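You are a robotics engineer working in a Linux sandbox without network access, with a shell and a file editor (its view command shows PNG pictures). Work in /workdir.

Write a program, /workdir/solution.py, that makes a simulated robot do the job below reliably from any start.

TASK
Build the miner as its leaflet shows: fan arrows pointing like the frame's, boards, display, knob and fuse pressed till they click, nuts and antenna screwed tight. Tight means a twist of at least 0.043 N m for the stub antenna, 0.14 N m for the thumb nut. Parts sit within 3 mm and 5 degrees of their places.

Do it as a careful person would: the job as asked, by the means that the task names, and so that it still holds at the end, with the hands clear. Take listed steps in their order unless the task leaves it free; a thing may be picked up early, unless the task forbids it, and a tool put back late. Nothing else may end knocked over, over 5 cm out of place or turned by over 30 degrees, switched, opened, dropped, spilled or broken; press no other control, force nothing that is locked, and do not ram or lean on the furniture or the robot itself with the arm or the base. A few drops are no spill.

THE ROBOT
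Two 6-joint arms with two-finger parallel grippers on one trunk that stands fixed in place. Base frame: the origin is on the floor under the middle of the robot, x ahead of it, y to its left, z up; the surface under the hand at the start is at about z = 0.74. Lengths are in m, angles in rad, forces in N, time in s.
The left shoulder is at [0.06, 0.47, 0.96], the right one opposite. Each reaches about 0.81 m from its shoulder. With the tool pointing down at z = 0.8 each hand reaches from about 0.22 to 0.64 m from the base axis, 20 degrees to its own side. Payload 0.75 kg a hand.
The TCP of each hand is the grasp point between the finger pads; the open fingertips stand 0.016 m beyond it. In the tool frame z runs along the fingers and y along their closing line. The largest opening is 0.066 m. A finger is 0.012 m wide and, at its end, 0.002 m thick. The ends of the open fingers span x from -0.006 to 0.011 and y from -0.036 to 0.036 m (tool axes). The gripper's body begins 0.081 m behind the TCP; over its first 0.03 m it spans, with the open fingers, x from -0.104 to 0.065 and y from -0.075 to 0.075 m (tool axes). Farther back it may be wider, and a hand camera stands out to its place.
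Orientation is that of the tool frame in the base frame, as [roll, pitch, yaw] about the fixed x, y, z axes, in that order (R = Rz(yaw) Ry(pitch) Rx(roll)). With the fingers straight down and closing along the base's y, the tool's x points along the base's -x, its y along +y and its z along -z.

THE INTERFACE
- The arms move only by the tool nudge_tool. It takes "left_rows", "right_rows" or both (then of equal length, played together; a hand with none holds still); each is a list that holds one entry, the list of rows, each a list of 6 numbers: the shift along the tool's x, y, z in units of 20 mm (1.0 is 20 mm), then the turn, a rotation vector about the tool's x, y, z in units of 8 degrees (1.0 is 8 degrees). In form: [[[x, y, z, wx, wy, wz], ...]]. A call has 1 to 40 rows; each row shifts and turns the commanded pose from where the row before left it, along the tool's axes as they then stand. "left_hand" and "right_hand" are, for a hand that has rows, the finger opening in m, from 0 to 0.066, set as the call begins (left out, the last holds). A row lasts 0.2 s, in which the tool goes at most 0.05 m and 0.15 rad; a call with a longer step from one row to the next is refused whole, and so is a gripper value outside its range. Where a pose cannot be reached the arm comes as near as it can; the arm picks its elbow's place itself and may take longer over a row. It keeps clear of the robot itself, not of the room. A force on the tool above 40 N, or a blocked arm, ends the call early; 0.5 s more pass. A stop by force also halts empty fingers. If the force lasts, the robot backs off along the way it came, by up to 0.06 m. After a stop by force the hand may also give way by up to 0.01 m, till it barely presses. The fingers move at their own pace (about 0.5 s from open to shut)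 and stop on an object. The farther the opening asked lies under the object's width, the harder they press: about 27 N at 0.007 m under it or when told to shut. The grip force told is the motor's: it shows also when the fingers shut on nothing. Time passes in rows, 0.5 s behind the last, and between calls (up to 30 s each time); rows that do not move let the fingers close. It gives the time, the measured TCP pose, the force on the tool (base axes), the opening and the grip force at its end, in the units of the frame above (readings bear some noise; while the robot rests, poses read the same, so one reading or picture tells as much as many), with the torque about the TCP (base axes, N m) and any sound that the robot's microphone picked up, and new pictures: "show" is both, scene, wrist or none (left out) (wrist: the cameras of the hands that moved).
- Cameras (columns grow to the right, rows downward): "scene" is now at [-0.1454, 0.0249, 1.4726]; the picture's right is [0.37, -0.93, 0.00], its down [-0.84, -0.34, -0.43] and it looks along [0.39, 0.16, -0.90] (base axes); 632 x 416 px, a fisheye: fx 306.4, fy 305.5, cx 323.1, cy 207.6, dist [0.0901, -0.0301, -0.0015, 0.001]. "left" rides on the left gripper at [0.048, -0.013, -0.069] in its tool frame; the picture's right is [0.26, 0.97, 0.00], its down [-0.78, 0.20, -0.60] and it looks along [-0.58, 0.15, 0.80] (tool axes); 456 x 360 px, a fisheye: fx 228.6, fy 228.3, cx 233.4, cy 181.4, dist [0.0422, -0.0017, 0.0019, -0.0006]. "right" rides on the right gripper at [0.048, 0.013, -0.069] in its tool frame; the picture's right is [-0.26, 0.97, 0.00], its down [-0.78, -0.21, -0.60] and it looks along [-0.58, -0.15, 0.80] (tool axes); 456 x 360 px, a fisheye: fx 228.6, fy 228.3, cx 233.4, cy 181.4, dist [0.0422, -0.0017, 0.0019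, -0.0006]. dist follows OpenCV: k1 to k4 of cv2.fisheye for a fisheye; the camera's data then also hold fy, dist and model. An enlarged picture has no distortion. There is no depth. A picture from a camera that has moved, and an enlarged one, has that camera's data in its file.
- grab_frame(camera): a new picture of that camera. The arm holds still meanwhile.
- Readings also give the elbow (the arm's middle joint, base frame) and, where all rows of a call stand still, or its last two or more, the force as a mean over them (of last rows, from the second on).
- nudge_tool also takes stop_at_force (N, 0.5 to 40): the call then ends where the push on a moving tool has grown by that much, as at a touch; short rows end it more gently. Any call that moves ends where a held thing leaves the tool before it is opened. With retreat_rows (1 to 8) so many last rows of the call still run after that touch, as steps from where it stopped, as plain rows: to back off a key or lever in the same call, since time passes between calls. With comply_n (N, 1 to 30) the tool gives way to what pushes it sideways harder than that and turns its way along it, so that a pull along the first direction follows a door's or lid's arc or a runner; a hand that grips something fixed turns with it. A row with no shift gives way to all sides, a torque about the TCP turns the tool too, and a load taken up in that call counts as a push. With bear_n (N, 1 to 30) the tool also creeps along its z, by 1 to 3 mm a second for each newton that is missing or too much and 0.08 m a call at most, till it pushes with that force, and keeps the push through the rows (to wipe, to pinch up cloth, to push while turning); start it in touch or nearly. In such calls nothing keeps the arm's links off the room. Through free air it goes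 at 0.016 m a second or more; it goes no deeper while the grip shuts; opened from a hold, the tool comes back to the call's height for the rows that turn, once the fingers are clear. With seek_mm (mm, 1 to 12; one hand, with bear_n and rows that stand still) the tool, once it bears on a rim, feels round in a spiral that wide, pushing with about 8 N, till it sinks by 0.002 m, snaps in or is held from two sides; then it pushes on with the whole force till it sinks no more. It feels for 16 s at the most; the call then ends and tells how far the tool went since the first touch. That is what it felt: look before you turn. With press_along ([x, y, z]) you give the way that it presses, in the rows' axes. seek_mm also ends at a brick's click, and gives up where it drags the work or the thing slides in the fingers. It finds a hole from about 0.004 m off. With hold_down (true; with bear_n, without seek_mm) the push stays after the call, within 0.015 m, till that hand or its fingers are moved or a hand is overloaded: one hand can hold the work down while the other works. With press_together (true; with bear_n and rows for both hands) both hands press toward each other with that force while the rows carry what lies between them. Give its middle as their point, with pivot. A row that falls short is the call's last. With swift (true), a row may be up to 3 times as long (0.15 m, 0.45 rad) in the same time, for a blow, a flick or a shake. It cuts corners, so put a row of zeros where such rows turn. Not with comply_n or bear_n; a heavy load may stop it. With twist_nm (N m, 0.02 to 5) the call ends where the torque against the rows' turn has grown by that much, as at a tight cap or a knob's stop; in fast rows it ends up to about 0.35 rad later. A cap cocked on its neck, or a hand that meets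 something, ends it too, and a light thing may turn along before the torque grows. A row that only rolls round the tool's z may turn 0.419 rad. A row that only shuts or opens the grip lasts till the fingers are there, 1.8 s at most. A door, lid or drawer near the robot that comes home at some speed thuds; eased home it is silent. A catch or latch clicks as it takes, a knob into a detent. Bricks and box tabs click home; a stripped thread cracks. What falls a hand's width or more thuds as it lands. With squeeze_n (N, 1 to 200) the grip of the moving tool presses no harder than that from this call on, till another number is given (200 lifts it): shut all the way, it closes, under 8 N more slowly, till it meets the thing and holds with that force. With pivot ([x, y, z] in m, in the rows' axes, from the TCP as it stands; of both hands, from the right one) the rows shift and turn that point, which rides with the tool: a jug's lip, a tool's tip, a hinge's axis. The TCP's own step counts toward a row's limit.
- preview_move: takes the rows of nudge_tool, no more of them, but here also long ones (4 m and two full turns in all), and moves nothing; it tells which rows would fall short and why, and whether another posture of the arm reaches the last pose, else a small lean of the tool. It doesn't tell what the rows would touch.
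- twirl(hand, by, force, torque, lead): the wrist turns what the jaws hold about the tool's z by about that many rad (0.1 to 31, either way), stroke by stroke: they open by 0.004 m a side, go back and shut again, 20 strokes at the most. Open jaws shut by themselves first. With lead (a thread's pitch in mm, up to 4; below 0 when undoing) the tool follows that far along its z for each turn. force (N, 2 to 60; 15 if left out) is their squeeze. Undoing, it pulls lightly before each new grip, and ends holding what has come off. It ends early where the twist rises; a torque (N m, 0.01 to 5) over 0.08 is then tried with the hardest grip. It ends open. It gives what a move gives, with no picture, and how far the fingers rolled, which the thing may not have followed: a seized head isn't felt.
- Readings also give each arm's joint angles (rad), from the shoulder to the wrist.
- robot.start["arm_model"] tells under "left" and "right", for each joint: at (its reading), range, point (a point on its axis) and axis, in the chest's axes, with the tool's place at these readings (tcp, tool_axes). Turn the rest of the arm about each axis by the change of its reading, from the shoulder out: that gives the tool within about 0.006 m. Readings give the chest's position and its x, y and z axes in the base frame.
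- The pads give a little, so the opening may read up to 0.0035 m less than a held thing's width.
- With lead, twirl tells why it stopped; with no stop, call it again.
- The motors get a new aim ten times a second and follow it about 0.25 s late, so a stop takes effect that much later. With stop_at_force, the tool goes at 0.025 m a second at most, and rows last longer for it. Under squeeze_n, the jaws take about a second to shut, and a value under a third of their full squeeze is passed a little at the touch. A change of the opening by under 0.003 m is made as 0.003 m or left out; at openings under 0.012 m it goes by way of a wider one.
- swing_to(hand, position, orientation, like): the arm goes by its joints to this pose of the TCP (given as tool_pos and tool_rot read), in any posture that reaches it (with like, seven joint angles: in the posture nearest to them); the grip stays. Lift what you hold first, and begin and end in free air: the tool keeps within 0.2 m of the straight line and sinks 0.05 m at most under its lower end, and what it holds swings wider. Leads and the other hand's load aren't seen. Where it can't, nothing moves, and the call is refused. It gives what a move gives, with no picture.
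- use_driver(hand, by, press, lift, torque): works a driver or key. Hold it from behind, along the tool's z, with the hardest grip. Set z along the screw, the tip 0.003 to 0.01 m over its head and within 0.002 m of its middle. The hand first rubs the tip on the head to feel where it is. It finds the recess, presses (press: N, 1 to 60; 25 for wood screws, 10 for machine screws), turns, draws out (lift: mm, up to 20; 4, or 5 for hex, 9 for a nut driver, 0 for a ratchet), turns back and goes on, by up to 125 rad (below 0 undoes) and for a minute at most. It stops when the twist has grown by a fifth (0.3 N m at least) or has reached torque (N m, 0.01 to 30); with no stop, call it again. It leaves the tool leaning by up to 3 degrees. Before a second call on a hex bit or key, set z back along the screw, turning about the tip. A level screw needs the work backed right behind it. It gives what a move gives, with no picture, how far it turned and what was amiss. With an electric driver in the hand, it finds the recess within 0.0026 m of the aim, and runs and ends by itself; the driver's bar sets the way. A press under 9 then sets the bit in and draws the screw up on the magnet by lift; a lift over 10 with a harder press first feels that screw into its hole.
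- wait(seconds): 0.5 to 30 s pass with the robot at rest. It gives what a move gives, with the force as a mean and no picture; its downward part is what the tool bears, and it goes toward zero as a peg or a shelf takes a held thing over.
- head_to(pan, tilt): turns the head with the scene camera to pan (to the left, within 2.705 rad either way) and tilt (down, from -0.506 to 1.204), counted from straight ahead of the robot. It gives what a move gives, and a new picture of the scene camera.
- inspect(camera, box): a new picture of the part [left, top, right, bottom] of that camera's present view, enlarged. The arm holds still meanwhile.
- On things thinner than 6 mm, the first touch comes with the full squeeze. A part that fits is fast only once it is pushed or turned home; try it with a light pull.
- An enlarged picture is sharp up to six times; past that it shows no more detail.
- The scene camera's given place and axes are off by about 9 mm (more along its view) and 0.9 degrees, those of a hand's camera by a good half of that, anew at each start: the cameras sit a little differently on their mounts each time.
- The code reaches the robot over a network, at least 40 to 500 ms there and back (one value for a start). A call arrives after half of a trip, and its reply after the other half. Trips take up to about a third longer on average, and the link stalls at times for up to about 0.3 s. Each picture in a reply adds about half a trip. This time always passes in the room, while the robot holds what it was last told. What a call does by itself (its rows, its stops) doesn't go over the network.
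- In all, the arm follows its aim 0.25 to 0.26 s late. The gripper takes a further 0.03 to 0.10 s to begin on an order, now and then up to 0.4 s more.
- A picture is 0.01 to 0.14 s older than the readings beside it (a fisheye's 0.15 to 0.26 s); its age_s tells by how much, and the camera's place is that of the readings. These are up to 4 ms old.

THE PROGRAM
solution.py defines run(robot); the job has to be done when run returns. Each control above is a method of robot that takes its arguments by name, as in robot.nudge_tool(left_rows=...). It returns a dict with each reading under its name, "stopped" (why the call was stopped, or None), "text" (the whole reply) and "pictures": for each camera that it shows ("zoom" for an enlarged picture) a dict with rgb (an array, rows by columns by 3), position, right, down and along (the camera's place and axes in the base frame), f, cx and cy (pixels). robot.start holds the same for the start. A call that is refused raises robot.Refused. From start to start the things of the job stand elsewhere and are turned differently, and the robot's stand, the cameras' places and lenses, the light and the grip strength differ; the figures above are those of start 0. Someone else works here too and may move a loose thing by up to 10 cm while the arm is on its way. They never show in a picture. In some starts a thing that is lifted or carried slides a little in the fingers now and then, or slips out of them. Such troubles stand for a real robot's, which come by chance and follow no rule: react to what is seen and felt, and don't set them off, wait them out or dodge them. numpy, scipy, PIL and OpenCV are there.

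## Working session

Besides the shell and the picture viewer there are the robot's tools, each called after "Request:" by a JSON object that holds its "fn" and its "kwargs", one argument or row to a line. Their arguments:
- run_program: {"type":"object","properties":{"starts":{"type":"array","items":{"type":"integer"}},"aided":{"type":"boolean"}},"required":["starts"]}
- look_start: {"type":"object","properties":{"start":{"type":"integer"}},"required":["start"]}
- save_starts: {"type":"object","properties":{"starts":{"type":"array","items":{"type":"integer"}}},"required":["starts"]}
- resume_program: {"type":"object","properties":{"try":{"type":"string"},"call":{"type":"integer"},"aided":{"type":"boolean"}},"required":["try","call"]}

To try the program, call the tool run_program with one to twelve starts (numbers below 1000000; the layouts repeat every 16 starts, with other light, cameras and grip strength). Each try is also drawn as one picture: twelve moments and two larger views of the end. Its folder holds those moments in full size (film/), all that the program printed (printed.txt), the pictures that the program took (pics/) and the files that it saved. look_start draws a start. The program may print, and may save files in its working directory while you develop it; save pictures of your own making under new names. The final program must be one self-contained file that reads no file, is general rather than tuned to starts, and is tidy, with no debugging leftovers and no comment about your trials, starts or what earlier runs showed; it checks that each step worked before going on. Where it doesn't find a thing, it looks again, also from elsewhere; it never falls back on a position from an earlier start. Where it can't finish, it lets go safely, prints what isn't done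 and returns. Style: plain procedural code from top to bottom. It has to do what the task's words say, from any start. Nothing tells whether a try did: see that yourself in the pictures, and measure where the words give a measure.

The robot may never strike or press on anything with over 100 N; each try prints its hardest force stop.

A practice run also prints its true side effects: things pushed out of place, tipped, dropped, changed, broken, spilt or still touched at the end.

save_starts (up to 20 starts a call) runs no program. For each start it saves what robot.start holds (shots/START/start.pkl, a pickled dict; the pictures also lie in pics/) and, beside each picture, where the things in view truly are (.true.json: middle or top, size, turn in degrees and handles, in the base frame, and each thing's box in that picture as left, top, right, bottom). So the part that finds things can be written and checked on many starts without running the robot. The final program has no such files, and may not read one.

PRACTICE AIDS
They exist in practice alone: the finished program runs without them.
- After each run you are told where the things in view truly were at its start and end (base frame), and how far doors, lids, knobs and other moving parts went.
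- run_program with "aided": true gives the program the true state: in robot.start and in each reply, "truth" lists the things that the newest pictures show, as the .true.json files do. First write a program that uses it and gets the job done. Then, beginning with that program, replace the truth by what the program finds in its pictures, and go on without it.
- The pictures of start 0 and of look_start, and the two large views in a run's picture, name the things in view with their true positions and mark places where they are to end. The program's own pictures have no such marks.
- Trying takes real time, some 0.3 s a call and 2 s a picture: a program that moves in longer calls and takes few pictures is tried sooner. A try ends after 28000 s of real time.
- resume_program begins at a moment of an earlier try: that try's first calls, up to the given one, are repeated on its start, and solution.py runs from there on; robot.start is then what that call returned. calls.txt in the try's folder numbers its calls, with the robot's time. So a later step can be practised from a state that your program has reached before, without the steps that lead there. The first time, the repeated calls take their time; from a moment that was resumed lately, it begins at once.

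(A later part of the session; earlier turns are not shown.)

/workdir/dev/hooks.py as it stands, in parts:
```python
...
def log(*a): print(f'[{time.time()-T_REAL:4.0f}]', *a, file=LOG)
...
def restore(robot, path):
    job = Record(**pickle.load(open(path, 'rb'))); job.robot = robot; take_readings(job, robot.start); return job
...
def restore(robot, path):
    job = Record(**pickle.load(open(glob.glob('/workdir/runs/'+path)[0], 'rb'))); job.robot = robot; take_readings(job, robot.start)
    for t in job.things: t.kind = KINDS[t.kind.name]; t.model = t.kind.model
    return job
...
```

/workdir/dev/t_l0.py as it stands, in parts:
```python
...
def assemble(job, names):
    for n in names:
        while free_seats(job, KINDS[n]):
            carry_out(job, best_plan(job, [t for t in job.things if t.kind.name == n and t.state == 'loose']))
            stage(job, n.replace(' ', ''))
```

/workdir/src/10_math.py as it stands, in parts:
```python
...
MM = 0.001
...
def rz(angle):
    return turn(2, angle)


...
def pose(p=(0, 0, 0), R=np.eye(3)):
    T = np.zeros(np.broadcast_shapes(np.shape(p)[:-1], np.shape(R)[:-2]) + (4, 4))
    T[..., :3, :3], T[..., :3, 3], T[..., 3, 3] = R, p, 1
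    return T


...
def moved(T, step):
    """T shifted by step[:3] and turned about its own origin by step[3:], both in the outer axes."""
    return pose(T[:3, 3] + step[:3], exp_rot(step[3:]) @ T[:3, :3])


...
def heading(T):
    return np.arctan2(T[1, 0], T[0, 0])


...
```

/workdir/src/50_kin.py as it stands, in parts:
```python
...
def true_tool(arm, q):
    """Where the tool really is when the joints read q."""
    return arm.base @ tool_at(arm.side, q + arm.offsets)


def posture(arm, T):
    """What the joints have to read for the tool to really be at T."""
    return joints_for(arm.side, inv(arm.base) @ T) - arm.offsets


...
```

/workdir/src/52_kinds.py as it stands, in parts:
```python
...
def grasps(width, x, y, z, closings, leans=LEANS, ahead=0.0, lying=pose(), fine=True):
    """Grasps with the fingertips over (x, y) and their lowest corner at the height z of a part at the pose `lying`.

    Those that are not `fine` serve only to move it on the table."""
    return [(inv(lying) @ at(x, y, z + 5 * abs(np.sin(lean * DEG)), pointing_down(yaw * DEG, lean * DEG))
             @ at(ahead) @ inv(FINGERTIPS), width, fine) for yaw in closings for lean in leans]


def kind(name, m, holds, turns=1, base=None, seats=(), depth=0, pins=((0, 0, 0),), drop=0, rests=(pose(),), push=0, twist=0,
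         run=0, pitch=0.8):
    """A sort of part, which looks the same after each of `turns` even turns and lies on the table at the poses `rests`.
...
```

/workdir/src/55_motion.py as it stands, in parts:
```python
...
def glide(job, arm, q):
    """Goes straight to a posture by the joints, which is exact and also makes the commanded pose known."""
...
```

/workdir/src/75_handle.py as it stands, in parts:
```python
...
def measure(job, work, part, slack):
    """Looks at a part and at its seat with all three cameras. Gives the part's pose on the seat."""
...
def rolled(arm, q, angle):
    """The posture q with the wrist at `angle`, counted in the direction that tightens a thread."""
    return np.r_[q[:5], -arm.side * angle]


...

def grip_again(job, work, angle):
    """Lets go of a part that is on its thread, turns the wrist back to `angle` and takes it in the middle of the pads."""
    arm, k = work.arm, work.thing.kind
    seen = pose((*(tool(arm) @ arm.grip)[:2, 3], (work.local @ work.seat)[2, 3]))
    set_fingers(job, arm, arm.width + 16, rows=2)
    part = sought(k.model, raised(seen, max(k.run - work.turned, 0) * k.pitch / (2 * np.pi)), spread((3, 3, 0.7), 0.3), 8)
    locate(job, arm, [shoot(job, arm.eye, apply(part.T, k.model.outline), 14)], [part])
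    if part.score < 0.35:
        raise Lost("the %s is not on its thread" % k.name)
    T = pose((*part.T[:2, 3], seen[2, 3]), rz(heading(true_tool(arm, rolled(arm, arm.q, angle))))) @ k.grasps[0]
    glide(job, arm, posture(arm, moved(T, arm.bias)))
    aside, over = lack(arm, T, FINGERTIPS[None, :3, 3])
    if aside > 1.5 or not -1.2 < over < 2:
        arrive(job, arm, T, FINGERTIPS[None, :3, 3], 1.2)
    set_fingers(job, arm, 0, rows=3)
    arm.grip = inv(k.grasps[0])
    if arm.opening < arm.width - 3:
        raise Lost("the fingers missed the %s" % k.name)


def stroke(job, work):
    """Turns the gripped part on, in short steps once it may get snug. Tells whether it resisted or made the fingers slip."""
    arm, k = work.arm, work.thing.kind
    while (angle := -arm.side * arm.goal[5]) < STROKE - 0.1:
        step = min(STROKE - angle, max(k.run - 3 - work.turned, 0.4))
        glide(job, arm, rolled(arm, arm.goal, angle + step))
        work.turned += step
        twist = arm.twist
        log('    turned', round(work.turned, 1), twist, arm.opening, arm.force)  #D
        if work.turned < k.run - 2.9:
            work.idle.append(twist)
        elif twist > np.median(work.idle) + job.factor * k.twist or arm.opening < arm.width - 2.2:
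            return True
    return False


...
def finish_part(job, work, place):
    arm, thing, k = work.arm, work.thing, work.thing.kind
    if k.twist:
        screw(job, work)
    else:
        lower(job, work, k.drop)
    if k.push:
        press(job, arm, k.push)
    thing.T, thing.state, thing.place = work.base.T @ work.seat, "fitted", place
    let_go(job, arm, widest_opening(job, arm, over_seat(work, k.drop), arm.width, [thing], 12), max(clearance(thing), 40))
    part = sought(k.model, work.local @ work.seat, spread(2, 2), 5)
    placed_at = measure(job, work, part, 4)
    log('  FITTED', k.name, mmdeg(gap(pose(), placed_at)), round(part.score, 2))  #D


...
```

```bash
cd /workdir; cat src/40_vision.py src/65_plan.py
```

```text
# ---------------------------------------------------------------- fitting models to pictures

CHANNELS = np.array([[0.5, 0.6, 0.4], [2.0, -2.0, 0.0], [0.8, 0.8, -1.6]], np.float32)


def tones(rgb):
    """Brightness and two colour differences, on a scale that also resolves dark things."""
    return np.sqrt(np.asarray(rgb, np.float32) / 255 + 0.004) @ CHANNELS.T


def camera_pose(picture):
    u, _, v = np.linalg.svd(np.array([picture["right"], picture["down"], picture["along"]]).T)
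    return pose(picture["position"], u @ v)


def make_shot(picture, T):
    """An enlarged picture with the pose T of its camera."""
    return Record(rgb=picture["rgb"], tones=tones(cv2.GaussianBlur(picture["rgb"].astype(np.float32), (0, 0), 0.7)),
                  f=picture["f"], centre=np.array([picture["cx"], picture["cy"]]), T=T,
                  size=np.array(picture["rgb"].shape[1::-1]), smaller={})


def reduced(shot, k):
    if k == 1:
        return shot
    w, h = shot.size // k
    small = cv2.resize(shot.tones[:h * k, :w * k], (int(w), int(h)), interpolation=cv2.INTER_AREA)
    return Record(tones=cv2.GaussianBlur(small, (0, 0), 0.6), f=shot.f / k, centre=(shot.centre + 0.5) / k - 0.5,
                  T=shot.T, size=np.array([w, h]))


def pixels(shot, points):
    c = apply(inv(shot.T), points)
    return shot.centre + shot.f * c[..., :2] / np.maximum(c[..., 2:], 0.005)


def rays(shot, uv):
    """Directions through pixels, scaled to one unit of depth."""
    uv = np.atleast_2d(uv)
    return np.c_[(uv - shot.centre) / shot.f, np.ones(len(uv))] @ shot.T[:3, :3].T


def on_level(shot, uv, z):
    d = rays(shot, uv)
    return shot.T[:3, 3] + d * ((z - shot.T[2, 3]) / np.minimum(d[:, 2], -1e-3))[:, None]


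def cast(scene, shot, uv):
    """Depth, expected colour and owner of what the (model, pose) pairs of a scene show at these pixels."""
    depth, owner = np.full(len(uv), np.inf), np.full(len(uv), -1)
    colour = np.tile(np.array(MAT, float), (len(uv), 1))
    world, panes = rays(shot, uv), []
    u, v = uv.T.copy()
    for k, (m, T) in enumerate(scene):
        corners = pixels(shot, apply(T, m.corners))
        low, high = np.minimum.reduceat(corners, m.first), np.maximum.reduceat(corners, m.first)
        near = np.flatnonzero((uv >= low.min(0)).all(1) & (uv <= high.max(0)).all(1))
        if not len(near):
            continue
        inside = ((u[near] >= low[:, :1]) & (u[near] <= high[:, :1]) & (v[near] >= low[:, 1:]) & (v[near] <= high[:, 1:]))
        eye, local = apply(inv(T), shot.T[:3, 3]), world[near] @ T[:3, :3]
        for j in np.flatnonzero(inside.any(1)):
            s, i = m.solids[j], near[inside[j]]
            slope = s.normals @ local[inside[j]].T
            t = (s.offsets - s.normals @ eye)[:, None] / np.where(np.abs(slope) < 1e-9, 1e-9, slope)
            entry = np.where(slope < 0, t, -np.inf)
            t_in = entry.max(0)
            hit = (t_in < np.where(slope >= 0, t, np.inf).min(0)) & (t_in > 0) & (t_in < depth[i])
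            if s.clear:
                panes.append((i[hit], t_in[hit], s.colour))
            elif hit.any():
                upward = s.normals[entry[:, hit].argmax(0)] @ T[2, :3]
                i = i[hit]
                depth[i], owner[i] = t_in[hit], k
                colour[i] = s.colour * (0.5 + 0.5 * np.maximum(upward, 0) ** 3)[:, None]
    for i, t, tint in panes:
        i = i[t < depth[i]]
        colour[i] = 0.8 * colour[i] + 0.2 * tint
    return depth, colour, owner


def edge_samples(m, T, shot, others=(), count=700, veils=()):
    """Points on the edges that the picture should show, with their normals and expected change of tone."""
    eye = apply(inv(T), shot.T[:3, 3]) - m.starts
    front_a, front_b = (m.face_a * eye).sum(1) > 0, (m.face_b * eye).sum(1) > 0
    grazing = m.painted.any(1) & (np.abs((m.painted * unit(eye)).sum(1)) < 0.3)
    edges = np.flatnonzero(((front_a != front_b) | (front_a & m.sharp)) & ~grazing)
    a, b = pixels(shot, apply(T, m.starts[edges])), pixels(shot, apply(T, m.ends[edges]))
    length = np.minimum(norm(b - a), 3 * shot.size[0])
    length *= (np.maximum(a, b) > 0).all(1) & (np.minimum(a, b) < shot.size).all(1)
    marks = np.arange(0.5, length.sum(), max(2.0, length.sum() / (3 * count)))
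    j = np.searchsorted(np.cumsum(length), marks)
    t = 1 - (np.cumsum(length)[j] - marks) / length[j]
    points = m.starts[edges[j]] + t[:, None] * (m.ends - m.starts)[edges[j]]
    uv, normal = pixels(shot, apply(T, points)), unit((b - a)[j])[:, ::-1] * (1, -1)
    z = apply(inv(shot.T) @ T, points)[:, 2]
    keep = np.flatnonzero((uv > 3).all(1) & (uv < shot.size - 4).all(1) & (z > 0.02))
    uv, normal, z = uv[keep], normal[keep], z[keep]
    depth, colour, owner = cast([(m, T), *others, *veils], shot, np.vstack([uv, uv - 1.2 * normal, uv + 1.2 * normal]))
    before, after = tones(colour).reshape(3, -1, 3)[1:]
    change = after - before
    seen = (depth[:len(uv)] > z - 0.25 * MM - z / shot.f) & (norm(change) > 0.03)
    owner = owner.reshape(3, -1)
    seen &= (owner <= len(others)).all(0)
    seen = np.flatnonzero(seen)
    seen = seen[np.unique(np.linspace(0, len(seen) - 1, min(count, len(seen))).astype(int))]
    trust, normal = np.minimum(norm(change[seen]) / 0.2, 1.0), normal[seen]
    rarity = (((normal @ normal.T) ** 16) @ trust / (trust.sum() + 1e-9) + 0.02) ** -0.6
    return Record(points=points[keep[seen]], uv=uv[seen], normal=normal, change=unit(change[seen]),
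                  trust=trust * rarity * trust.sum() / (trust @ rarity + 1e-9), edge=edges[j[keep[seen]]], t=t[keep[seen]])


def edge_candidates(e, shot, reach):
    """Where the picture has an edge across each sample: (sample, offset in pixels, strength)."""
    steps = np.arange(-reach - 2, reach + 3)
    profile = 0
    for aside in (-1.2, 0, 1.2):
        p = (e.uv + aside * e.normal[:, ::-1] * (1, -1))[:, None] + steps[:, None] * e.normal[:, None]
        profile = profile + cv2.remap(shot.tones, p.astype(np.float32), None, cv2.INTER_LINEAR,
                                      borderMode=cv2.BORDER_REPLICATE) / 3
    slope = (profile[:, 2:] - profile[:, :-2]) / 2
    along = (slope * e.change[:, None]).sum(2)
    size = np.sqrt((slope ** 2 * (1, 0.5, 0.5)).sum(2))
    left, mid, right = size[:, :-2], size[:, 1:-1], size[:, 2:]
    i, s = np.nonzero((mid > left) & (mid >= right) & (mid > 0.006))
    offset = s - reach + 0.5 * (left - right)[i, s] / (left - 2 * mid + right)[i, s]
    agree = along[i, s + 1] / norm(slope[i, s + 1])
    return i, offset, mid[i, s] ** 2 / (mid[i, s] ** 2 + 0.018 ** 2) * np.clip(0.45 + 0.65 * agree, 0.08, 1)


def edge_slopes(e, T, shot):
    """How far each sample moves along its normal, in pixels, for a step of the pose."""
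    world = apply(T, e.points)
    c = apply(inv(shot.T), world)
    g = np.c_[e.normal, -(e.normal * c[:, :2]).sum(1) / c[:, 2]] * (shot.f / c[:, 2:]) @ shot.T[:3, :3].T
    return np.c_[g, np.cross(world - T[:3, 3], g)]


def snap(m, T, shot, prior, cov, reach, others=(), veils=(), count=600):
    """One round of pulling the model's edges onto the picture's within `reach` pixels."""
    e = edge_samples(m, T, shot, others, count, veils)
    total, trust = len(e.uv), e.trust
    if total < 12:
        return Record(T=T, score=0.0, info=np.zeros((6, 6)), count=total)
    J, (i, offset, strength) = edge_slopes(e, T, shot), edge_candidates(e, shot, reach)
    firm, drift, step = np.linalg.inv(cov), gap(prior, T), np.zeros(6)
    share = trust * min(1.0, 150 / total)
    for width in np.r_[np.geomspace(reach / 2.2, 0.7, 9), 0.7, 0.7]:
        match = strength * np.exp(-0.5 * ((offset - (J @ step)[i]) / width) ** 2)
        weight = match * strength / (np.bincount(i, match * strength, total)[i] + 0.15)
        info = J.T @ (J * (share * np.bincount(i, weight, total))[:, None]) / (2 * width) ** 2
        pull = J.T @ (share * np.bincount(i, weight * offset, total)) / (2 * width) ** 2
        step = np.linalg.solve(info + firm, pull - firm @ drift)
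    best = np.zeros(total)
    np.maximum.at(best, i, strength * np.exp(-0.5 * (offset - (J @ step)[i]) ** 2))
    return Record(T=moved(T, step), score=best @ trust / trust.sum(), info=info, count=total)


def slide(m, T, shot, reach, others=(), veils=(), keep=1):
    """The best poses found by shifting the model's outline across the picture by up to `reach` pixels."""
    e = edge_samples(m, T, shot, others, 260, veils)
    if len(e.uv) < 12:
        return []
    if not hasattr(shot, "slopes"):
        shot.slopes = np.concatenate([cv2.Sobel(shot.tones, cv2.CV_32F, a, 1 - a) / 8 for a in (1, 0)], axis=2)
    padded = cv2.copyMakeBorder(shot.slopes, reach, reach, reach, reach, cv2.BORDER_CONSTANT)
    windows = np.lib.stride_tricks.sliding_window_view(padded, (2 * reach + 1,) * 2, (0, 1))
    u, v = np.round(e.uv).astype(int).T
    wanted = (e.normal[:, :, None] * e.change[:, None]).reshape(-1, 6).astype(np.float32)
    along = np.maximum(np.einsum("ncij,nc->nij", windows[v, u], wanted), 0)
    score = np.tensordot(e.trust, along / (along + 0.03), 1) / e.trust.sum()
    peaks = np.argwhere(score >= cv2.dilate(score, np.ones((5, 5))))
    peaks = peaks[np.argsort(-score[tuple(peaks.T)])[:keep]]
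    depth = apply(inv(shot.T) @ T, e.points)[:, 2].mean()
    return [(score[i, j], shifted(T, shot.T[:3, :2] @ (j - reach, i - reach) * depth / shot.f)) for i, j in peaks]


def grain(shot, point):
    """The size of a pixel at a point, in millimetres."""
    return max(apply(inv(shot.T), point)[2], 0.04) / shot.f / MM


def coarse(shot, point, mm):
    """The picture, reduced till a pixel at the point is about `mm` wide."""
    k = int(np.clip(round(mm / grain(shot, point)), 1, 10))
    if k not in shot.smaller:
        shot.smaller[k] = reduced(shot, k)
    return shot.smaller[k]


def fit(m, prior, cov, shot, slack, others=(), veils=()):
    """The pose of a model that is expected near `prior`, at most about `slack` millimetres off."""
    middle, size = apply(prior, m.middle), norm(m.high - m.low) / MM
    found, pixel = Record(T=prior), min(slack / 5, size / 50)
    if slack > 5 * max(pixel, grain(shot, middle)) or slack > 3:
        small = coarse(shot, middle, min(slack / 12, size / 40))
        pixel = grain(small, middle)
        starts = [T for _, T in slide(m, prior, small, int(slack / pixel) + 2, others, veils, 2)] or [prior]
        found = max((snap(m, T, small, prior, cov, 6, others, veils, 300) for T in starts), key=lambda f: f.score)
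    finest = max(grain(shot, middle), 0.16)
    for pixel in np.geomspace(max(pixel, finest), finest, int(np.log2(max(pixel / finest, 1)) + 1.5)):
        found = snap(m, found.T, coarse(shot, middle, pixel), prior, cov, 5, others, veils, 400)
    return snap(m, found.T, coarse(shot, middle, finest), prior, cov, 3, others, veils)


# ---------------------------------------------------------------- keeping clear

STAND = model([box(DARK, -300, 185, -700, 700, 700, 835)])
LINK = model([box(DARK, -30, 330, -32, 32, -32, 32)])
FAR = 50 * MM


@lru_cache(None)
def hand_dots(side, opening):
    """Points on a hand, and the extra room that each of them needs."""
    solids = hand_model(side, opening).solids
    tips, rest = dotted(model(solids[:12]), 5), dotted(model(solids[12:]), 18)
    return np.vstack([tips, rest]), np.r_[np.clip(-0.08 * tips[:, 2], 0, 4 * MM), np.full(len(rest), 7 * MM)]


def distances(points, obstacles):
    """How far each point is from the nearest obstacle, up to FAR."""
    flat = points.reshape(-1, 3)
    nearest = np.full(len(flat), FAR)
    for m, T in obstacles:
        corners = apply(T, m.outline)
        i = np.flatnonzero(((flat > corners.min(0) - FAR) & (flat < corners.max(0) + FAR)).all(1))
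        local = apply(inv(T), flat[i])
        for centre, half in zip(m.centres, m.halves) if len(i) else ():
            d = np.abs(local - centre) - half
            nearest[i] = np.minimum(nearest[i], norm(np.maximum(d, 0)) + np.minimum(d.max(1), 0))
    return nearest.reshape(points.shape[:-1])


def arm_bodies(arm, q):
    elbow, wrist, _ = linkage(arm.side, q)
    d, T = wrist - elbow, true_tool(arm, q)
    bodies = [(hand_model(arm.side, round(arm.opening)), T),
              (LINK, pose(elbow, rz(np.arctan2(d[1], d[0])) @ ry(-np.arcsin(d[2] / FOREARM))))]
    return bodies + ([(arm.held.model, T @ arm.grip)] if arm.held else [])


def known_things(job, skip=()):
    return job.fixtures + [(t.model, t.T) for t in job.things if t.state != "held" and not any(t is s for s in skip)]


def obstacles(job, skip=()):
    return [(STAND, pose())] + job.scenery + known_things(job, skip)


def hand_room(arm, T, opening, things):
    """The room that is left round the hand at each of the tool poses T."""
    dots, extra = hand_dots(arm.side, round(opening))
    points = carried(T, dots)
    return (np.minimum(distances(points, things), points[..., 2] - TABLE) - extra).min(-1)


def room_between(arm, q, opening, bodies):
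    """The room, scaled to compare with other rooms, that an arm in each of the postures q leaves to the other arm's bodies."""
    elbow, wrist, _ = linkage(arm.side, q)
    dots, extra = hand_dots(arm.side, round(opening))
    hand = (distances(carried(true_tool(arm, q), dots[::3]), bodies) - extra[::3]).min(-1)
    return np.minimum(3 * (hand - 25 * MM), 10 * (distances(np.linspace(elbow, wrist, 7, axis=-2), bodies).min(-1) - 37 * MM))


def arm_room(job, arm, q, opening=None, busy=()):
    """The room round the hand, its load and the forearm in each of the postures q; the other arm may also go to `busy`."""
    T, things, second = true_tool(arm, q), obstacles(job), other(job, arm)
    neighbour = [body for p in (second.q, *busy) for body in arm_bodies(second, p)]
    elbow, wrist, _ = linkage(arm.side, q)
    opening = arm.opening if opening is None else opening
    room = [hand_room(arm, T, opening, things), room_between(arm, q, opening, neighbour),
            10 * (distances(np.linspace(elbow, wrist, 7, axis=-2), things).min(-1) - 37 * MM)]
    if arm.held:
        points = carried(T @ arm.grip, arm.held.kind.dots)
        room.append(np.minimum(distances(points, things + neighbour), points[..., 2] - TABLE).min(-1))
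    return np.min(room, axis=0)


def route(arm, goal, rise, lift, pace):
    """Postures from the arm's present one to `goal`, in an arc that raises the tool by `rise` and the shoulder by `lift`."""
    t = np.linspace(0, 1, 200)[:, None]
    across = np.clip((t - 0.15) / 0.7, 0, 1) if rise or lift else t
    path = arm.goal + (3 - 2 * across) * across ** 2 * (goal - arm.goal)
    arc = np.sin(np.minimum(4 * np.minimum(t, 1 - t), 1) * np.pi / 2)
    higher = path + wrap(posture(arm, shifted(true_tool(arm, path), rise * MM * arc * UP)) - path)
    path = np.clip(higher, np.minimum(path, LOWEST_JOINTS + 0.06), np.maximum(path, HIGHEST_JOINTS - 0.06))
    path[:, 1:2] -= lift * arc
    T = tool_at(arm.side, path)
    steps = gap(T[:-1], T[1:])
    rows = np.r_[0, np.cumsum(np.maximum(norm(steps[:, :3]) / 0.025, norm(steps[:, 3:]) / 0.08) / pace + 1e-9)]
    marks = eased(int(rows[-1]) + 2) * rows[-1]
    return np.array([np.interp(marks, rows, joint) for joint in path.T]).T


def make_way(job, arm, postures):
    """Parks the other arm if it stands near any of these postures."""
    second = other(job, arm)
    if room_between(arm, np.array(postures), 66, arm_bodies(second, second.q)).min() < 20 * MM:
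        travel(job, second, PARKED)


def travel(job, arm, goal, pace=1.4, **options):
    """Goes to a posture through free air."""
    if not arm.sure:
        glide(job, arm, arm.goal)
    if np.abs(goal - arm.goal).max() < 1e-3 and not options:
        return None
    opening = max(arm.opening, options.get("opening", 0))
    wanted = min(20 * MM, arm_room(job, arm, np.array([arm.goal, goal]), opening).min() - 2 * MM)
    tried = []
    for rise, lift in ((0, 0), (35, 0), (0, 0.12), (70, 0), (40, 0.15), (110, 0), (0, 0.3), (80, 0.2), (40, 0.4), (120, 0.35)):
        path = route(arm, goal, rise, lift, pace)
        tried.append((arm_room(job, arm, np.r_[path, (path[1:] + path[:-1]) / 2], opening).min(), path))
        if tried[-1][0] >= wanted:
            return follow(job, arm, path, **options)
    neighbour = other(job, arm)
    if np.abs(neighbour.goal - PARKED).max() < 0.05 or job.yielding:
        room, path = max(tried, key=lambda t: t[0])
        if room < min(wanted - 2 * MM, 8 * MM):
            raise Trouble("there is no free way for the %s arm" % arm.name)
        return follow(job, arm, path, **options)
    job.yielding = True
    try:
        travel(job, neighbour, PARKED)
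    finally:
        job.yielding = False
    return travel(job, arm, goal, pace, **options)


PARKED = np.array([-0.4, -0.41, 1.86, 0.0, 1.7, -0.4])


# ---------------------------------------------------------------- places to look from

def viewpoints(job, arm, target, ranges):
    """Free postures in which the hand's camera sees `target` past the fingers, and the camera's places."""
    yaw, lean, aside, away = (a.ravel() for a in np.meshgrid(
        np.arange(0, 360, 20) * DEG, np.arange(-45, 31, 15) * DEG, np.array([-20, 0, 20]) * DEG, ranges))
    R = pointing_down(yaw, lean) @ rx(aside)
    camera = moved(arm.eye.mount, arm.eye.error)[:3, 3]
    T = pose(target - (R @ (camera + away[:, None] * unit(np.array([-0.3, 0.08 * arm.side, 0.95])))[..., None])[..., 0], R)
    q = posture(arm, T)
    good = (leeway(arm, q) > 0.03) & (T[:, 0, 3] > 0.22) & (T[:, 2, 3] > TABLE + 0.04)
    return q[good], carried(T[good], camera[None])[:, 0]


def watch(job, arm, points, busy):
    """Brings a hand's camera to where it sees some points from the side, while the other arm works in the postures `busy`."""
    target, second = points.mean(0), other(job, arm)
    postures, places = viewpoints(job, arm, target, (0.17, 0.22, 0.28, 0.36))
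    d, behind = unit(places - target), unit((eye_pose(job.head)[:3, 3] - target) * (1, 1, 0))
    cost = (((np.arcsin(d[:, 2]) - 30 * DEG) / (15 * DEG)) ** 2 + 1.5 * (d @ behind) ** 2 + 10 * norm(places - target)
            + 0.3 * norm(postures - arm.goal))
    order = np.argsort(cost)[:250]
    sight = unit(places[order, None] - points)[:, :, None] * np.geomspace(8 * MM, 0.16, 12)[:, None] + points[:, None]
    blocked = (distances(sight, obstacles(job) + arm_bodies(second, busy[0])) < 0).any(-1).mean(-1)
    order = order[np.argsort(cost[order] + 4 * blocked)]
    for k in range(0, len(order), 25):
        free = order[k:k + 25][arm_room(job, arm, postures[order[k:k + 25]], busy=busy) > 22 * MM]
        if len(free):
            log('  watch', d[free[0]], norm(places[free[0]] - target), cost[free[0]])  #D
            return travel(job, arm, postures[free[0]], calm=True)
    return travel(job, arm, PARKED)
```

```bash
cd /workdir; cat src/70_start.py src/72_choose.py dev/hooks.py dev/t_l0.py dev/t_cal.py /tmp/t.py build.py
```

```text
# ---------------------------------------------------------------- getting ready

def new_thing(name, T):
    return Record(kind=KINDS[name], model=KINDS[name].model, T=T, state="loose")


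def new_job(robot):
    job = Record(robot=robot, things=[], fixtures=[], scenery=[], sightings=[], yielding=False)
    job.arms = [Record(name=name, side=side, held=None, bias=np.zeros(6))
                for name, side in (("left", 1), ("right", -1))]
    take_readings(job, robot.start)
    for arm in job.arms:
        arm.eye = make_eye(arm.name, robot.start["pictures"][arm.name], arm, robot.start)
    for arm in sorted(job.arms, key=lambda a: -a.side * tool_at(a.side, a.q)[1, 3]):
        lose_aim(arm)
        glide(job, arm, PARKED)
    job.head = make_eye("scene", call(job, "head_to", pan=0.0, tilt=0.9)["pictures"]["scene"])
    job.eyes = [arm.eye for arm in job.arms] + [job.head]
    set_calibration(job, np.zeros(42))
    return job


def sight_fingers(job, arm):
    """Finds how the hand's camera sits by looking at the fingers."""
    for opening in (66, 36):
        set_fingers(job, arm, opening)
        m, T = model(finger_solids(arm.opening)), tool(arm)
        shot = shoot(job, arm.eye, apply(T, np.array([[0, -44, 0], [0, 44, 0]]) * MM))
        tries = [fit(m, moved(T, np.r_[shift * T[:3, 2], 0, 0, 0]), spread(7, 1.2), shot, 16) for shift in (0, -6 * MM, 6 * MM)]
        found = max(tries, key=lambda f: f.score)
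        log(arm.name, 'fingers', mmdeg(gap(pose(), inv(T) @ found.T)), [round(f.score, 2) for f in tries]); show('fing', shot, [(m, found.T)])  #D
        if found.score > 0.3:
            record_sighting(job, shot, found, None)
    set_fingers(job, arm, 66, rows=1)


def sight_frame(job, eye, slack):
    """Takes a picture of the frame and keeps the fit for the calibration."""
    T = landmark(job, job.mark)
    shot = shoot(job, eye, apply(T, FRAME.outline), slack / 2)
    if shot is None:
        return False
    turns = (0, -3 * DEG, 3 * DEG) if slack > 12 else (0,)
    found = max((fit(FRAME, T @ at(R=rz(a)), spread(slack / 2, slack / 8), shot, slack, veils=hands(job)) for a in turns),
                key=lambda f: f.score)
    log(eye.name, 'frame', mmdeg(gap(T, found.T)), round(found.score, 2), found.count); show('frame', shot, [(FRAME, found.T)])  #D
    if found.score > 0.45 and found.count > 200:
        record_sighting(job, shot, found, job.mark)
        return True
    return False


def learn_arm(job, arm, count):
    """Looks at the frame from postures that differ as much as they can, to learn the arm's errors."""
    postures, _ = viewpoints(job, arm, job.frame.T[:3, 3] + 0.04 * UP, (0.22, 0.28, 0.35))
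    postures = postures[:: len(postures) // 300 + 1]
    postures = postures[arm_room(job, arm, postures) > 28 * MM]
    weights = np.array([2, 2, 1.5, 1.5, 1.5, 1])
    chosen = [postures[norm((postures - np.median(postures, axis=0)) * weights).argmin()]]
    while len(chosen) < count:
        chosen.append(postures[np.min([norm((postures - q) * weights) for q in chosen], axis=0).argmax()])
    sightings = 0
    for q in chosen[:1] + sorted(chosen[1:], key=lambda q: q[5]):
        travel(job, arm, q, calm=True)
        if sight_frame(job, arm.eye, (34, 20, 14, 8)[min(sightings, 3)]):
            sightings += 1
            r = calibrate(job)
            log('   misfit', r[-1].round(1), r.max().round(1))  #D
    job.frame.T = landmark(job, job.mark)
    travel(job, arm, PARKED)
    if sightings < count // 2:
        raise Trouble("the %s hand's camera does not find the frame" % arm.name)


# ---------------------------------------------------------------- choosing hand, grasp and place

FERRY_COST = 5.0
CELL, CORNER = 2 * MM, np.array([0.0, -0.8])


def strain(arm, T):
    """How awkward it is to hold the tool at the poses T; infinite where the arm cannot."""
    q = posture(arm, T)
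    lean, spare = np.arccos(np.clip(-T[..., 2, 2], -1, 1)), leeway(arm, q)
    cost = (lean / (25 * DEG)) ** 2 + (np.maximum(0.95 - q[..., 2], 0) / 0.33) ** 2 + (np.maximum(0.2 - spare, 0) / 0.15) ** 2
    return np.where(spare > 0.02, cost, np.inf)


def least_opening(width):
    return max(width + 7, 13)


def hold_costs(arm, k, places, above, scene=None):
    """The cost of each grasp (columns) of a part at each place (rows) and `above` it, with its room in the scene."""
    T = places[:, None] @ k.grasps
    cost = np.maximum(strain(arm, T), strain(arm, raised(T, above)))
    for width in np.unique(k.widths) if scene is not None else ():
        i = np.nonzero(np.isfinite(cost) & (k.widths == width))
        if len(i[0]):
            room = hand_room(arm, T[i], least_opening(width), scene)
            cost[i] += np.where(room > 0.1 * MM, (np.maximum(3 * MM - room, 0) / (3 * MM)) ** 2, np.inf)
    return cost + 2.0 * ~k.fine


def clearance(thing):
    """How high over its grasp the hand has to be for the fingertips to pass over a thing."""
    return (thing.model.high[2] - (thing.kind.grasps[0] @ FINGERTIPS)[2, 3]) / MM + 20


def pick_costs(job, arm, thing, scene=None):
    scene = obstacles(job, [thing]) if scene is None else scene
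    return hold_costs(arm, thing.kind, thing.T @ thing.kind.turns, clearance(thing), scene)


def seat_costs(arm, k, seats, scene=None):
    """The cost of each grasp (last axis) in each turn of a part on each of the seats."""
    places = raised(seats[:, None] @ k.turns, k.drop)
    cost = hold_costs(arm, k, places.reshape(-1, 4, 4), k.depth + 14, scene).reshape(len(seats), len(k.turns), -1)
    if k.twist and len(k.turns) > 2:
        cost += np.abs(STROKE - arm.side * posture(arm, places[:, :, None] @ k.grasps)[..., 5]) / 2
    return np.where(~k.fine | ((k.twist > 0) & (k.grasps[:, 2, 2] > -0.999)), np.inf, cost)


def fitted(job, name):
    return [t for t in job.things if t.kind.name == name and t.state == "fitted"]


def free_seats(job, k):
    taken = [t.place for t in fitted(job, k.name)]
    return [n for n in range(len(k.seats)) if n not in taken]


def seat_options(job, arm, thing):
    k = thing.kind
    seats = fitted(job, k.base)[0].T @ k.seats[free_seats(job, k)]
    return seat_costs(arm, k, seats, obstacles(job, [thing]))


def direct_plan(job, thing):
    """The easiest way to take a thing to a seat in one go."""
    plans = []
    for arm in job.arms:
        picks, seats = pick_costs(job, arm, thing), seat_options(job, arm, thing)
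        g = (picks.min(0) + 1.5 * seats.min((0, 1))).argmin()
        place, turned = np.unravel_index(seats[..., g].argmin(), seats.shape[:2])
        plans.append(Record(thing=thing, arm=arm, grasp=g, cost=picks[:, g].min() + 1.5 * seats[..., g].min(),
                            start=thing.kind.turns[picks[:, g].argmin()], spot=None,
                            place=free_seats(job, thing.kind)[place], turned=thing.kind.turns[turned]))
    return min(plans, key=lambda p: p.cost)


def table_map(scene):
    """How far each cell of the table is from the things of a scene."""
    free = np.ones((500, 800), np.uint8)
    for m, T in scene:
        cells = np.round((apply(T, m.outline)[:, :2] - CORNER) / CELL).astype(np.int32)
        cv2.fillConvexPoly(free, cv2.convexHull(cells[:, ::-1].copy()), 0)
    return cv2.distanceTransform(free, cv2.DIST_L2, 5) * CELL


def footprint_room(table, m, places):
    sides = [np.linspace(a, b, int((b - a) / (12 * MM)) + 2) for a, b in zip(m.low, m.high)]
    points = np.array(np.meshgrid(sides[0], sides[1], sides[2][[0, -1]])).reshape(3, -1).T
    cells = np.round((carried(places, points)[..., :2] - CORNER) / CELL).astype(int)
    return table[tuple(np.moveaxis(np.clip(cells, 0, np.array(table.shape) - 1), -1, 0))].min(-1)


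def table_spots(xs, ys, turns):
    x, y, yaw = (a.ravel() for a in np.meshgrid(xs, ys, np.arange(turns) * 2 * np.pi / turns))
    return pose(np.c_[x, y, np.full(len(x), TABLE)], rz(yaw))


def spot_costs(arm, thing, spots):
    """The cost of each grasp (columns) of a thing on each spot (rows) of a bare table."""
    k = thing.kind
    room = np.array([hand_room(arm, spots[0] @ G, least_opening(width), []) for G, width in zip(k.grasps, k.widths)])
    return np.where(room > 0.1 * MM, hold_costs(arm, k, spots, clearance(thing)), np.inf)


def ferry_plan(job, thing, spots, later, reserved=()):
    """The easiest way to set a thing down on one of the spots; later(spots) is what each will cost afterwards."""
    k, scene = thing.kind, obstacles(job, [thing]) + list(reserved)
    room = footprint_room(table_map(scene), k.model, spots)
    spots, room = spots[room > 14 * MM], room[room > 14 * MM]
    options = []
    if len(spots):
        extra = later(spots) + (np.maximum(55 * MM - room, 0) / (25 * MM)) ** 2 + 2 * norm(spots[:, :2, 3] - thing.T[:2, 3])
        for arm in job.arms:
            picks = pick_costs(job, arm, thing)
            cost = picks.min(0) + spot_costs(arm, thing, spots)
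            options += [(c + e, n, g, arm, picks) for n, (c, e, g) in enumerate(zip(cost.min(1), extra, cost.argmin(1)))]
    for cost, n, g, arm, picks in sorted(options, key=lambda o: o[0])[:60]:
        if np.isfinite(cost + hold_costs(arm, k, spots[n:n + 1], 0, scene)[0, g]):
            return Record(thing=thing, arm=arm, grasp=g, start=k.turns[picks[:, g].argmin()], spot=spots[n], cost=cost)
    return Record(cost=np.inf)


def resting_spots(k):
    spots = table_spots(np.arange(0.25, 0.56, 0.025), np.arange(-0.45, 0.46, 0.03), 12)
    return spots @ k.rests[0] if k.rests else spots[:0]


def onward_costs(job, thing, spots, seats):
    """What it costs to take a thing from each spot to a seat, given the cost of each grasp there for each arm."""
    costs = []
    for arm, seat in zip(job.arms, seats):
        costs.append((spot_costs(arm, thing, spots) + 1.5 * seat).min(1))
    return np.min(costs, axis=0)


def best_plan(job, things):
    """The easiest next move toward fitting one of these things: straight to a seat, or to a handier spot first."""
    plan = min((direct_plan(job, thing) for thing in things), key=lambda p: p.cost)
    for thing in things if plan.cost > FERRY_COST else ():
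        seats = [seat_options(job, arm, thing).min((0, 1)) for arm in job.arms]
        ferry = ferry_plan(job, thing, resting_spots(thing.kind), lambda spots: onward_costs(job, thing, spots, seats))
        ferry.cost += FERRY_COST
        plan = min(plan, ferry, key=lambda p: p.cost)
    if not np.isfinite(plan.cost):
        raise Trouble("no hand can take the %s to its place" % things[0].kind.name)
    return plan


def seats_on_frame(k):
    return k.seats if k.base == "frame" else seats_on_frame(KINDS[k.base])[0] @ k.seats


def work_costs(job, places):
    """How hard the whole job would be with the frame at each of these places."""
    total = np.zeros(len(places))
    for k in list(KINDS.values())[1:]:
        seats = (places[:, None] @ seats_on_frame(k)).reshape(-1, 4, 4)
        plain = Record(**{**vars(k), "turns": k.turns[:2]})
        costs = 1.5 * np.stack([seat_costs(arm, plain, seats).min(1).reshape(len(places), len(k.seats), -1) for arm in job.arms], 2)
        picks = [np.array([pick_costs(job, arm, t, []).min(0) for arm in job.arms]) for t in job.things if t.kind is k]
        picks += [np.array([[FERRY_COST], [0.0]])] * (len(k.seats) - len(picks))
        each = [(costs + (np.minimum(p, p.min() + FERRY_COST + 1) if k.rests else p)).min((2, 3)) for p in picks]
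        total += np.min([sum(np.minimum(e[:, n], 100) for e, n in zip(each, order))
                         for order in permutations(range(len(k.seats)))], axis=0)
    return total


def work_place(job):
    """Where the frame is best built on, and the loose things that are in the way there."""
    frame = job.frame
    loose = [t for t in job.things if t is not frame and t.kind.rests]
    places = np.r_[frame.T[None], table_spots(np.arange(0.26, 0.47, 0.02), np.arange(-0.08, 0.17, 0.02), 24)]
    room = footprint_room(table_map(obstacles(job, loose + [frame])), FRAME, places)
    places, room = places[np.r_[True, room[1:] > 20 * MM]], room[np.r_[True, room[1:] > 20 * MM]]
    near = np.array([footprint_room(table_map([(t.model, t.T)]), FRAME, places) < 40 * MM for t in loose]).reshape(-1, len(places))
    moving = np.min([(pick_costs(job, arm, frame, []).min(0) + hold_costs(arm, frame.kind, places, clearance(frame))).min(1)
                     for arm in job.arms], axis=0)
    cost = (work_costs(job, places) + (np.maximum(45 * MM - room, 0) / (15 * MM)) ** 2
            + np.r_[0, (4 * near.sum(0) + 5 + moving - np.min(moving))[1:]])
    best = np.nanargmin(cost)
    log('work place', places[best, :2, 3], heading(places[best]) / DEG, cost[best], 'stay', cost[0], 'moving', moving[best], len(places))  #D
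    return (None, []) if best == 0 else (places[best], [t for t, flags in zip(loose, near) if flags[best]])



# ======== development aids (not part of the final program)
import pickle, time, os, sys
np.set_printoptions(precision=2, suppress=True, linewidth=220)
LOG = open('log.txt', 'w', buffering=1); T_REAL = time.time(); NPIC = [0]
def log(*a): print(f'[{time.time()-T_REAL:4.0f}]', *a, file=LOG)
def mmdeg(s): return np.r_[s[:3] / MM, s[3:] / DEG].round(2)
def called(job, control, arguments, reply):
    job.calls = getattr(job, 'calls', 0) + 1; job.reply = reply
    extra = [l for l in reply['text'].split('\n') if l and not l.startswith(("stops so far", "clock", 'left_', 'right_', 'chest', 'head', 'left joints', 'right joints'))]
    if (reply['stopped'] or extra) and control not in ('inspect', 'head_to'): log('  call', job.calls, control, reply['stopped'], ' | '.join(e for e in extra if e[-25:] not in (reply['stopped'] or ''))[:300])
def checkpoint(job, name):
    d = {k: v for k, v in vars(job).items() if k not in ('robot', 'reply')}
    pickle.dump(d, open(f'cp_{name}.pkl', 'wb')); log('checkpoint', name, 'call', job.calls)
def restore(robot, path):
    job = Record(**pickle.load(open(path, 'rb'))); job.robot = robot; take_readings(job, robot.start); return job
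def gam(im, g=0.65): return (255 * (im / 255.) ** g).astype(np.uint8)
def overlay(shot, items, k=2, others=()):
    im = cv2.resize(gam(shot.rgb), None, fx=k, fy=k, interpolation=cv2.INTER_CUBIC)
    for n, (m, T) in enumerate(items):
        e = edge_samples(m, T, shot, [x for j, x in enumerate(items) if j != n] + list(others), 700)
        for u, v in (e.uv + 0.5) * k - 0.5: cv2.circle(im, (int(round(u * 16)), int(round(v * 16))), 9, [(255, 0, 255), (0, 255, 255), (255, 0, 0), (0, 80, 255)][n % 4], -1, cv2.LINE_AA, 4)
    return im
def show(name, shot, items=(), others=()):
    if shot is None: return
    NPIC[0] += 1; cv2.imwrite(f'o{NPIC[0]:03d}_{name}.jpg', overlay(shot, items, 1.5, others)[..., ::-1])
def keep(name, shot, **kw):
    if shot is None: return
    NPIC[0] += 1
    pickle.dump(dict(picture=dict(rgb=shot.rgb, f=shot.f, cx=shot.centre[0], cy=shot.centre[1]), T=shot.T, eye=shot.eye.name, **kw), open(f's{NPIC[0]:03d}_{name}.pkl', 'wb'))
TRACE=[]
def trace(job, arm, *a):
    TRACE.append((arm.name, arm.q.copy(), arm.aim.copy(), *a))
def dump_trace(): pickle.dump(TRACE, open('trace.pkl','wb'))
def true_things(job, layout=0):
    tr=pickle.load(open('/workdir/dev/truth.pkl','rb'))[layout]
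    out=[(t['name'],pose((*t['centre'][:2],t['foot_top_z'][0]),rz(t['yaw']*DEG))) for t in tr]
    A=landmark(job,0)@inv(out[0][1])
    return [(n,A@T) for n,T in out]
def log_locate(job, shots, items, terms, around):
    for j, it in enumerate(items):
        log('    locate', j, mmdeg(it.step), ' '.join(f'{s.eye.name[0]}:{t.found.score:.2f}/{t.found.count}/w{t.weight:.1f}' for s, t in zip(shots, terms[j::len(items)])))
    ims=[]
    for k, s in enumerate(shots):
        ims.append(overlay(s, [(t.item.model, t.found.T) for t in terms[k*len(items):(k+1)*len(items)]], 632 / s.size[0], list(around) + hands(job)))
    NPIC[0] += 1; cv2.imwrite(f'o{NPIC[0]:03d}_c{job.calls}.jpg', np.hstack(ims)[..., ::-1])
    pickle.dump(dict(shots=[dict(picture=dict(rgb=s.rgb, f=s.f, cx=s.centre[0], cy=s.centre[1]), T=s.T, eye=s.eye.name) for s in shots],
        items=[(NAME_OF.get(len(i.model.corners)), i.T, i.step) for i in items], around=[(NAME_OF.get(len(m.corners)), T) for m, T in around], hands=[(a.side, a.opening, tool(a)) for a in job.arms]), open(f's{NPIC[0]:03d}.pkl', 'wb'))
NAME_OF={len(k.model.corners):k.name for k in KINDS.values()}
def stage(job, name, work=None):
    job.work = work; checkpoint(job, f'{job.calls:04d}_{name}')
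def restore(robot, path):
    job = Record(**pickle.load(open(glob.glob('/workdir/runs/'+path)[0], 'rb'))); job.robot = robot; take_readings(job, robot.start)
    for t in job.things: t.kind = KINDS[t.kind.name]; t.model = t.kind.model
    return job
import glob
def guarded(f):
    def run(robot):
        try: f(robot)
        except Exception:
            import traceback; t = traceback.format_exc().split('\n'); log('ERROR', ' < '.join(l.strip().split(', ',1)[1] for l in t[::-1] if l.startswith('  File')), '::', t[-2]); print(t[-2])
    return run
def layout0(robot):
    job = Record(**pickle.load(open('/workdir/runs/020_start0/cp_cal.pkl', 'rb'))); job.robot = robot; take_readings(job, robot.start)
    for a in job.arms: a.play = np.array([-PLAY, PLAY]); a.bias = np.zeros(6)
    NAMES={'miner frame':'frame','case fan':'fan','fan guard':'fan guard','copper bus bar':'bus bar','side panel':'side panel','top deck':'deck','hash board':'hash board','thumb nut':'thumb nut','control board':'control board'}
    job.things = []
    for n, T in true_things(job):
        if n == 'copper bus bar': T = T @ at(R=rz(90*DEG))
        if n == 'hash board': T = T @ at(0, 4.6, 0, rx(2.8*DEG)); T[2,3]=TABLE+5*MM
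        if n in('fan guard','side panel'): T[2,3]=TABLE+5*MM
        job.things.append(new_thing(NAMES[n], T))
    S = pickle.load(open('/workdir/dev/Tsmall.pkl', 'rb'))
    for n in ('knob', 'antenna', 'display'): job.things.append(new_thing(n, on_table(KINDS[n], S[n])))
    job.things.append(new_thing('fuse', pose((.2517, -.147, TABLE), rz(96.8*DEG)) @ FUSE_FLAT))
    job.frame = job.things[0]; job.frame.state = 'fitted'; job.frame.T = landmark(job, 0)
    A = landmark(job, 0) @ inv(true_things(job)[0][1])
    job.fixtures = [(PANEL_RACK, A @ at(444, 283, 740, rz(-96*DEG))), (BOARD_RACK, A @ at(248, 243, 740, rz(-103*DEG))), (HOLDER, S['holder'])]
    job.scenery = [(model([box(WHITE, 630, 800, -120, 330, 740, 1050)]), pose()), (model([box(WHITE, -25, 25, -12, 12, 0, 14)]), at(357, -187, 740, rz(-62*DEG)))]
    return job
def assemble(job, names):
    for n in names:
        while free_seats(job, KINDS[n]):
            carry_out(job, best_plan(job, [t for t in job.things if t.kind.name == n and t.state == 'loose']))
            stage(job, n.replace(' ', ''))
def true_things(job):
    out=[]
    for t in pickle.load(open('/workdir/dev/truth.pkl','rb'))[LAYOUT]:
        out.append((t['name'],pose((*t['centre'][:2],t['foot_top_z'][0]),rz(t['yaw']*DEG))))
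    return out
def run(robot):
    job=new_job(robot)
    job.frame=new_thing('frame',FRAME,true_things(job)[0][1]); job.things.append(job.frame)
    job.scenery=[(model([box(WHITE,630,800,-150,330,740,1050)]),pose()),(model([box(WHITE,170,520,180,360,740,825)]),pose())]
    job.mark=add_landmark(job,job.frame.T)
    sight_frame(job,job.head,25)
    for arm in job.arms: sight_fingers(job,arm)
    calibrate(job); job.frame.T=landmark(job,job.mark)
    for arm in job.arms: learn_arm(job,arm,9)
    log(calibrate(job))
    x=job.calibration
    for k in range(2): log(mmdeg(x[12*k:12*k+6]),x[12*k+6:12*k+12]/DEG,mmdeg(x[24+6*k:30+6*k]))
    log(mmdeg(x[36:42]),x[42:44]/MM,x[44]/DEG)
    checkpoint(job,'cal')
@guarded
def run(robot):
    job = restore(robot, '038*/cp_0517*'); job.factor = 1.2
    assemble(job, ['thumb nut', 'control board', 'display', 'knob'])
"""build.py [dev tail ...]: concatenates src into solution.py; without a tail, the lines marked #D are left out."""
import glob,sys,re
src=''.join(open(f).read() for f in sorted(glob.glob('/workdir/src/*.py')))
if len(sys.argv)>1:
    src+=open('/workdir/dev/hooks.py').read()+''.join('\n'+(open(f).read() if f.endswith('.py') else f) for f in sys.argv[1:] if f!='-')
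else:
    src=''.join(l for l in src.splitlines(True) if not l.rstrip().endswith('#D')).rstrip()+'\n'
compile(src,'solution.py','exec')
open('/workdir/solution.py','w').write(src)
```

```bash
cd /workdir; python3 - <<'EOF'
import re
p='src/75_handle.py'; s=open(p).read()
s=s.replace('''def grip_again(job, work, angle):
    """Lets go of a part that is on its thread, turns the wrist back to `angle` and takes it in the middle of the pads."""
    arm, k = work.arm, work.thing.kind
''','''def round_thread(work, place, angle):
    """The tool pose that holds a part on the upright axis through `place`, with the wrist at `angle`."""
    R = rz(heading(true_tool(work.arm, rolled(work.arm, work.arm.q, angle))))
    return pose((*place[:2, 3], (work.local @ work.seat)[2, 3]), R) @ work.thing.kind.grasps[0]


def grip_again(job, work, angle):
    """Lets go of a part that is on its thread, turns the wrist back to `angle` and takes it in the middle of the pads."""
    arm, k = work.arm, work.thing.kind
''')
s=s.replace('''    T = pose((*part.T[:2, 3], seen[2, 3]), rz(heading(true_tool(arm, rolled(arm, arm.q, angle))))) @ k.grasps[0]
''','''    T = round_thread(work, part.T, angle)
    log('    nut off home', (part.T - work.local @ work.seat)[:3, 3] / MM)  #D
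''')
s=s.replace('''        glide(job, arm, rolled(arm, arm.goal, angle + step))
''','''        glide(job, arm, posture(arm, moved(round_thread(work, work.local @ work.seat, angle + step), arm.bias)))
''')
s=s.replace("job.factor * k.twist","1.2 * k.twist")
s=s.replace("    placed_at = measure(job, work, part, 4)\n","    placed_at = measure(job, work, part, 10 if k.twist else 4)\n")
open(p,'w').write(s)
EOF
cat > /tmp/t.py <<'EOF'
@guarded
def run(robot):
    job = restore(robot, '038*/cp_0517*')
    assemble(job, ['thumb nut', 'control board', 'display', 'knob'])
EOF
python3 build.py dev/t_l0.py /tmp/t.py; cat dev/lg.sh
```

```text
#!/bin/bash
# lg.sh RUN [egrep -v pattern] [width]: compact log
f=$(ls -d /workdir/runs/$1* | tail -1)/log.txt
grep -Ev "${2:-checkpoint|lower|watch|locate}" $f | sed -E 's/np.float64\(([-0-9]*\.[0-9]{0,2})[0-9e-]*\)/\1/g; s/([0-9]\.[0-9]{2})[0-9]+/\1/g; s/ +/ /g; s/\[ /[/g' | awk '/ (arrive|descend) /{n=split($0,a," "); printf "%s%s", (p?" ":"   a "), a[n]; p=1; next} / turned [0-9]/{split($0,a," "); printf "%s%s:%s", (p?" ":"   t "), a[3], a[4]; p=1; next} {if(p)print ""; p=0; print}' | cut -c1-${3:-170}
```

Request:
{"fn": "resume_program", "kwargs": {
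  "try": "038_start0",
  "call": 517
}}

```text
start 0: the program ran to its end; ended at 1356 s after 38 calls; force stops 0; side effects: mn deck is still touched; mn nut0 is still touched; picture: runs/052_start0/film.png
truly, at the start (base frame, m): miner frame middle [0.415, 0.1, 0.786], turned -90.0 degrees; case fan middle [0.554, 0.406, 0.77], turned -65.0 degrees; case fan middle [0.279, 0.442, 0.77], turned -6.0 degrees; fan guard middle [0.402, 0.287, 0.78], turned -96.0 degrees; fan guard middle [0.43, 0.285, 0.78], turned -96.0 degrees; copper bus bar middle [0.508, -0.003, 0.744], turned 111.0 degrees; copper bus bar middle [0.516, 0.052, 0.744], turned -116.0 degrees; side panel middle [0.457, 0.282, 0.784], turned -96.0 degrees; side panel middle [0.485, 0.279, 0.784], turned -96.0 degrees; top deck middle [0.47, -0.131, 0.766], turned -95.0 degrees; hash board middle [0.213, 0.251, 0.78], turned -103.0 degrees; hash board middle [0.248, 0.243, 0.78], turned -103.0 degrees; hash board middle [0.283, 0.235, 0.78], turned -103.0 degrees; thumb nut middle [0.458, -0.375, 0.746], turned -81.0 degrees; thumb nut middle [0.565, -0.134, 0.746], turned 134.0 degrees; control board middle [0.36, -0.132, 0.748], turned 22.0 degrees
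truly, at the end (base frame, m): miner frame middle [0.272, 0.039, 0.786], turned 82.0 degrees; fan guard middle [0.282, 0.119, 0.789], turned 172.0 degrees; side panel middle [0.232, 0.044, 0.785], turned 82.0 degrees; side panel middle [0.311, 0.034, 0.785], turned 82.0 degrees; top deck middle [0.272, 0.039, 0.838], turned 82.0 degrees; hash board middle [0.297, 0.036, 0.786], turned 82.0 degrees; hash board middle [0.253, 0.041, 0.786], turned 82.0 degrees; thumb nut middle [0.3, -0.035, 0.837], turned 56.0 degrees; thumb nut middle [0.565, -0.134, 0.746], turned 134.0 degrees; control board middle [0.36, -0.132, 0.748], turned 22.0 degrees; display module middle [0.61, -0.321, 0.744], turned 60.0 degrees; fuse middle [0.254, -0.146, 0.743], turned 98.0 degrees; stub antenna middle [0.612, -0.207, 0.768], turned -111.0 degrees; hash board rack middle [0.249, 0.245, 0.753], turned -103.0 degrees; control board rest middle [0.355, -0.182, 0.746], turned -63.0 degrees; deck rest middle [0.47, -0.131, 0.746], turned -95.0 degrees
<run_path>.Lost: the fingers missed the thumb nut
```

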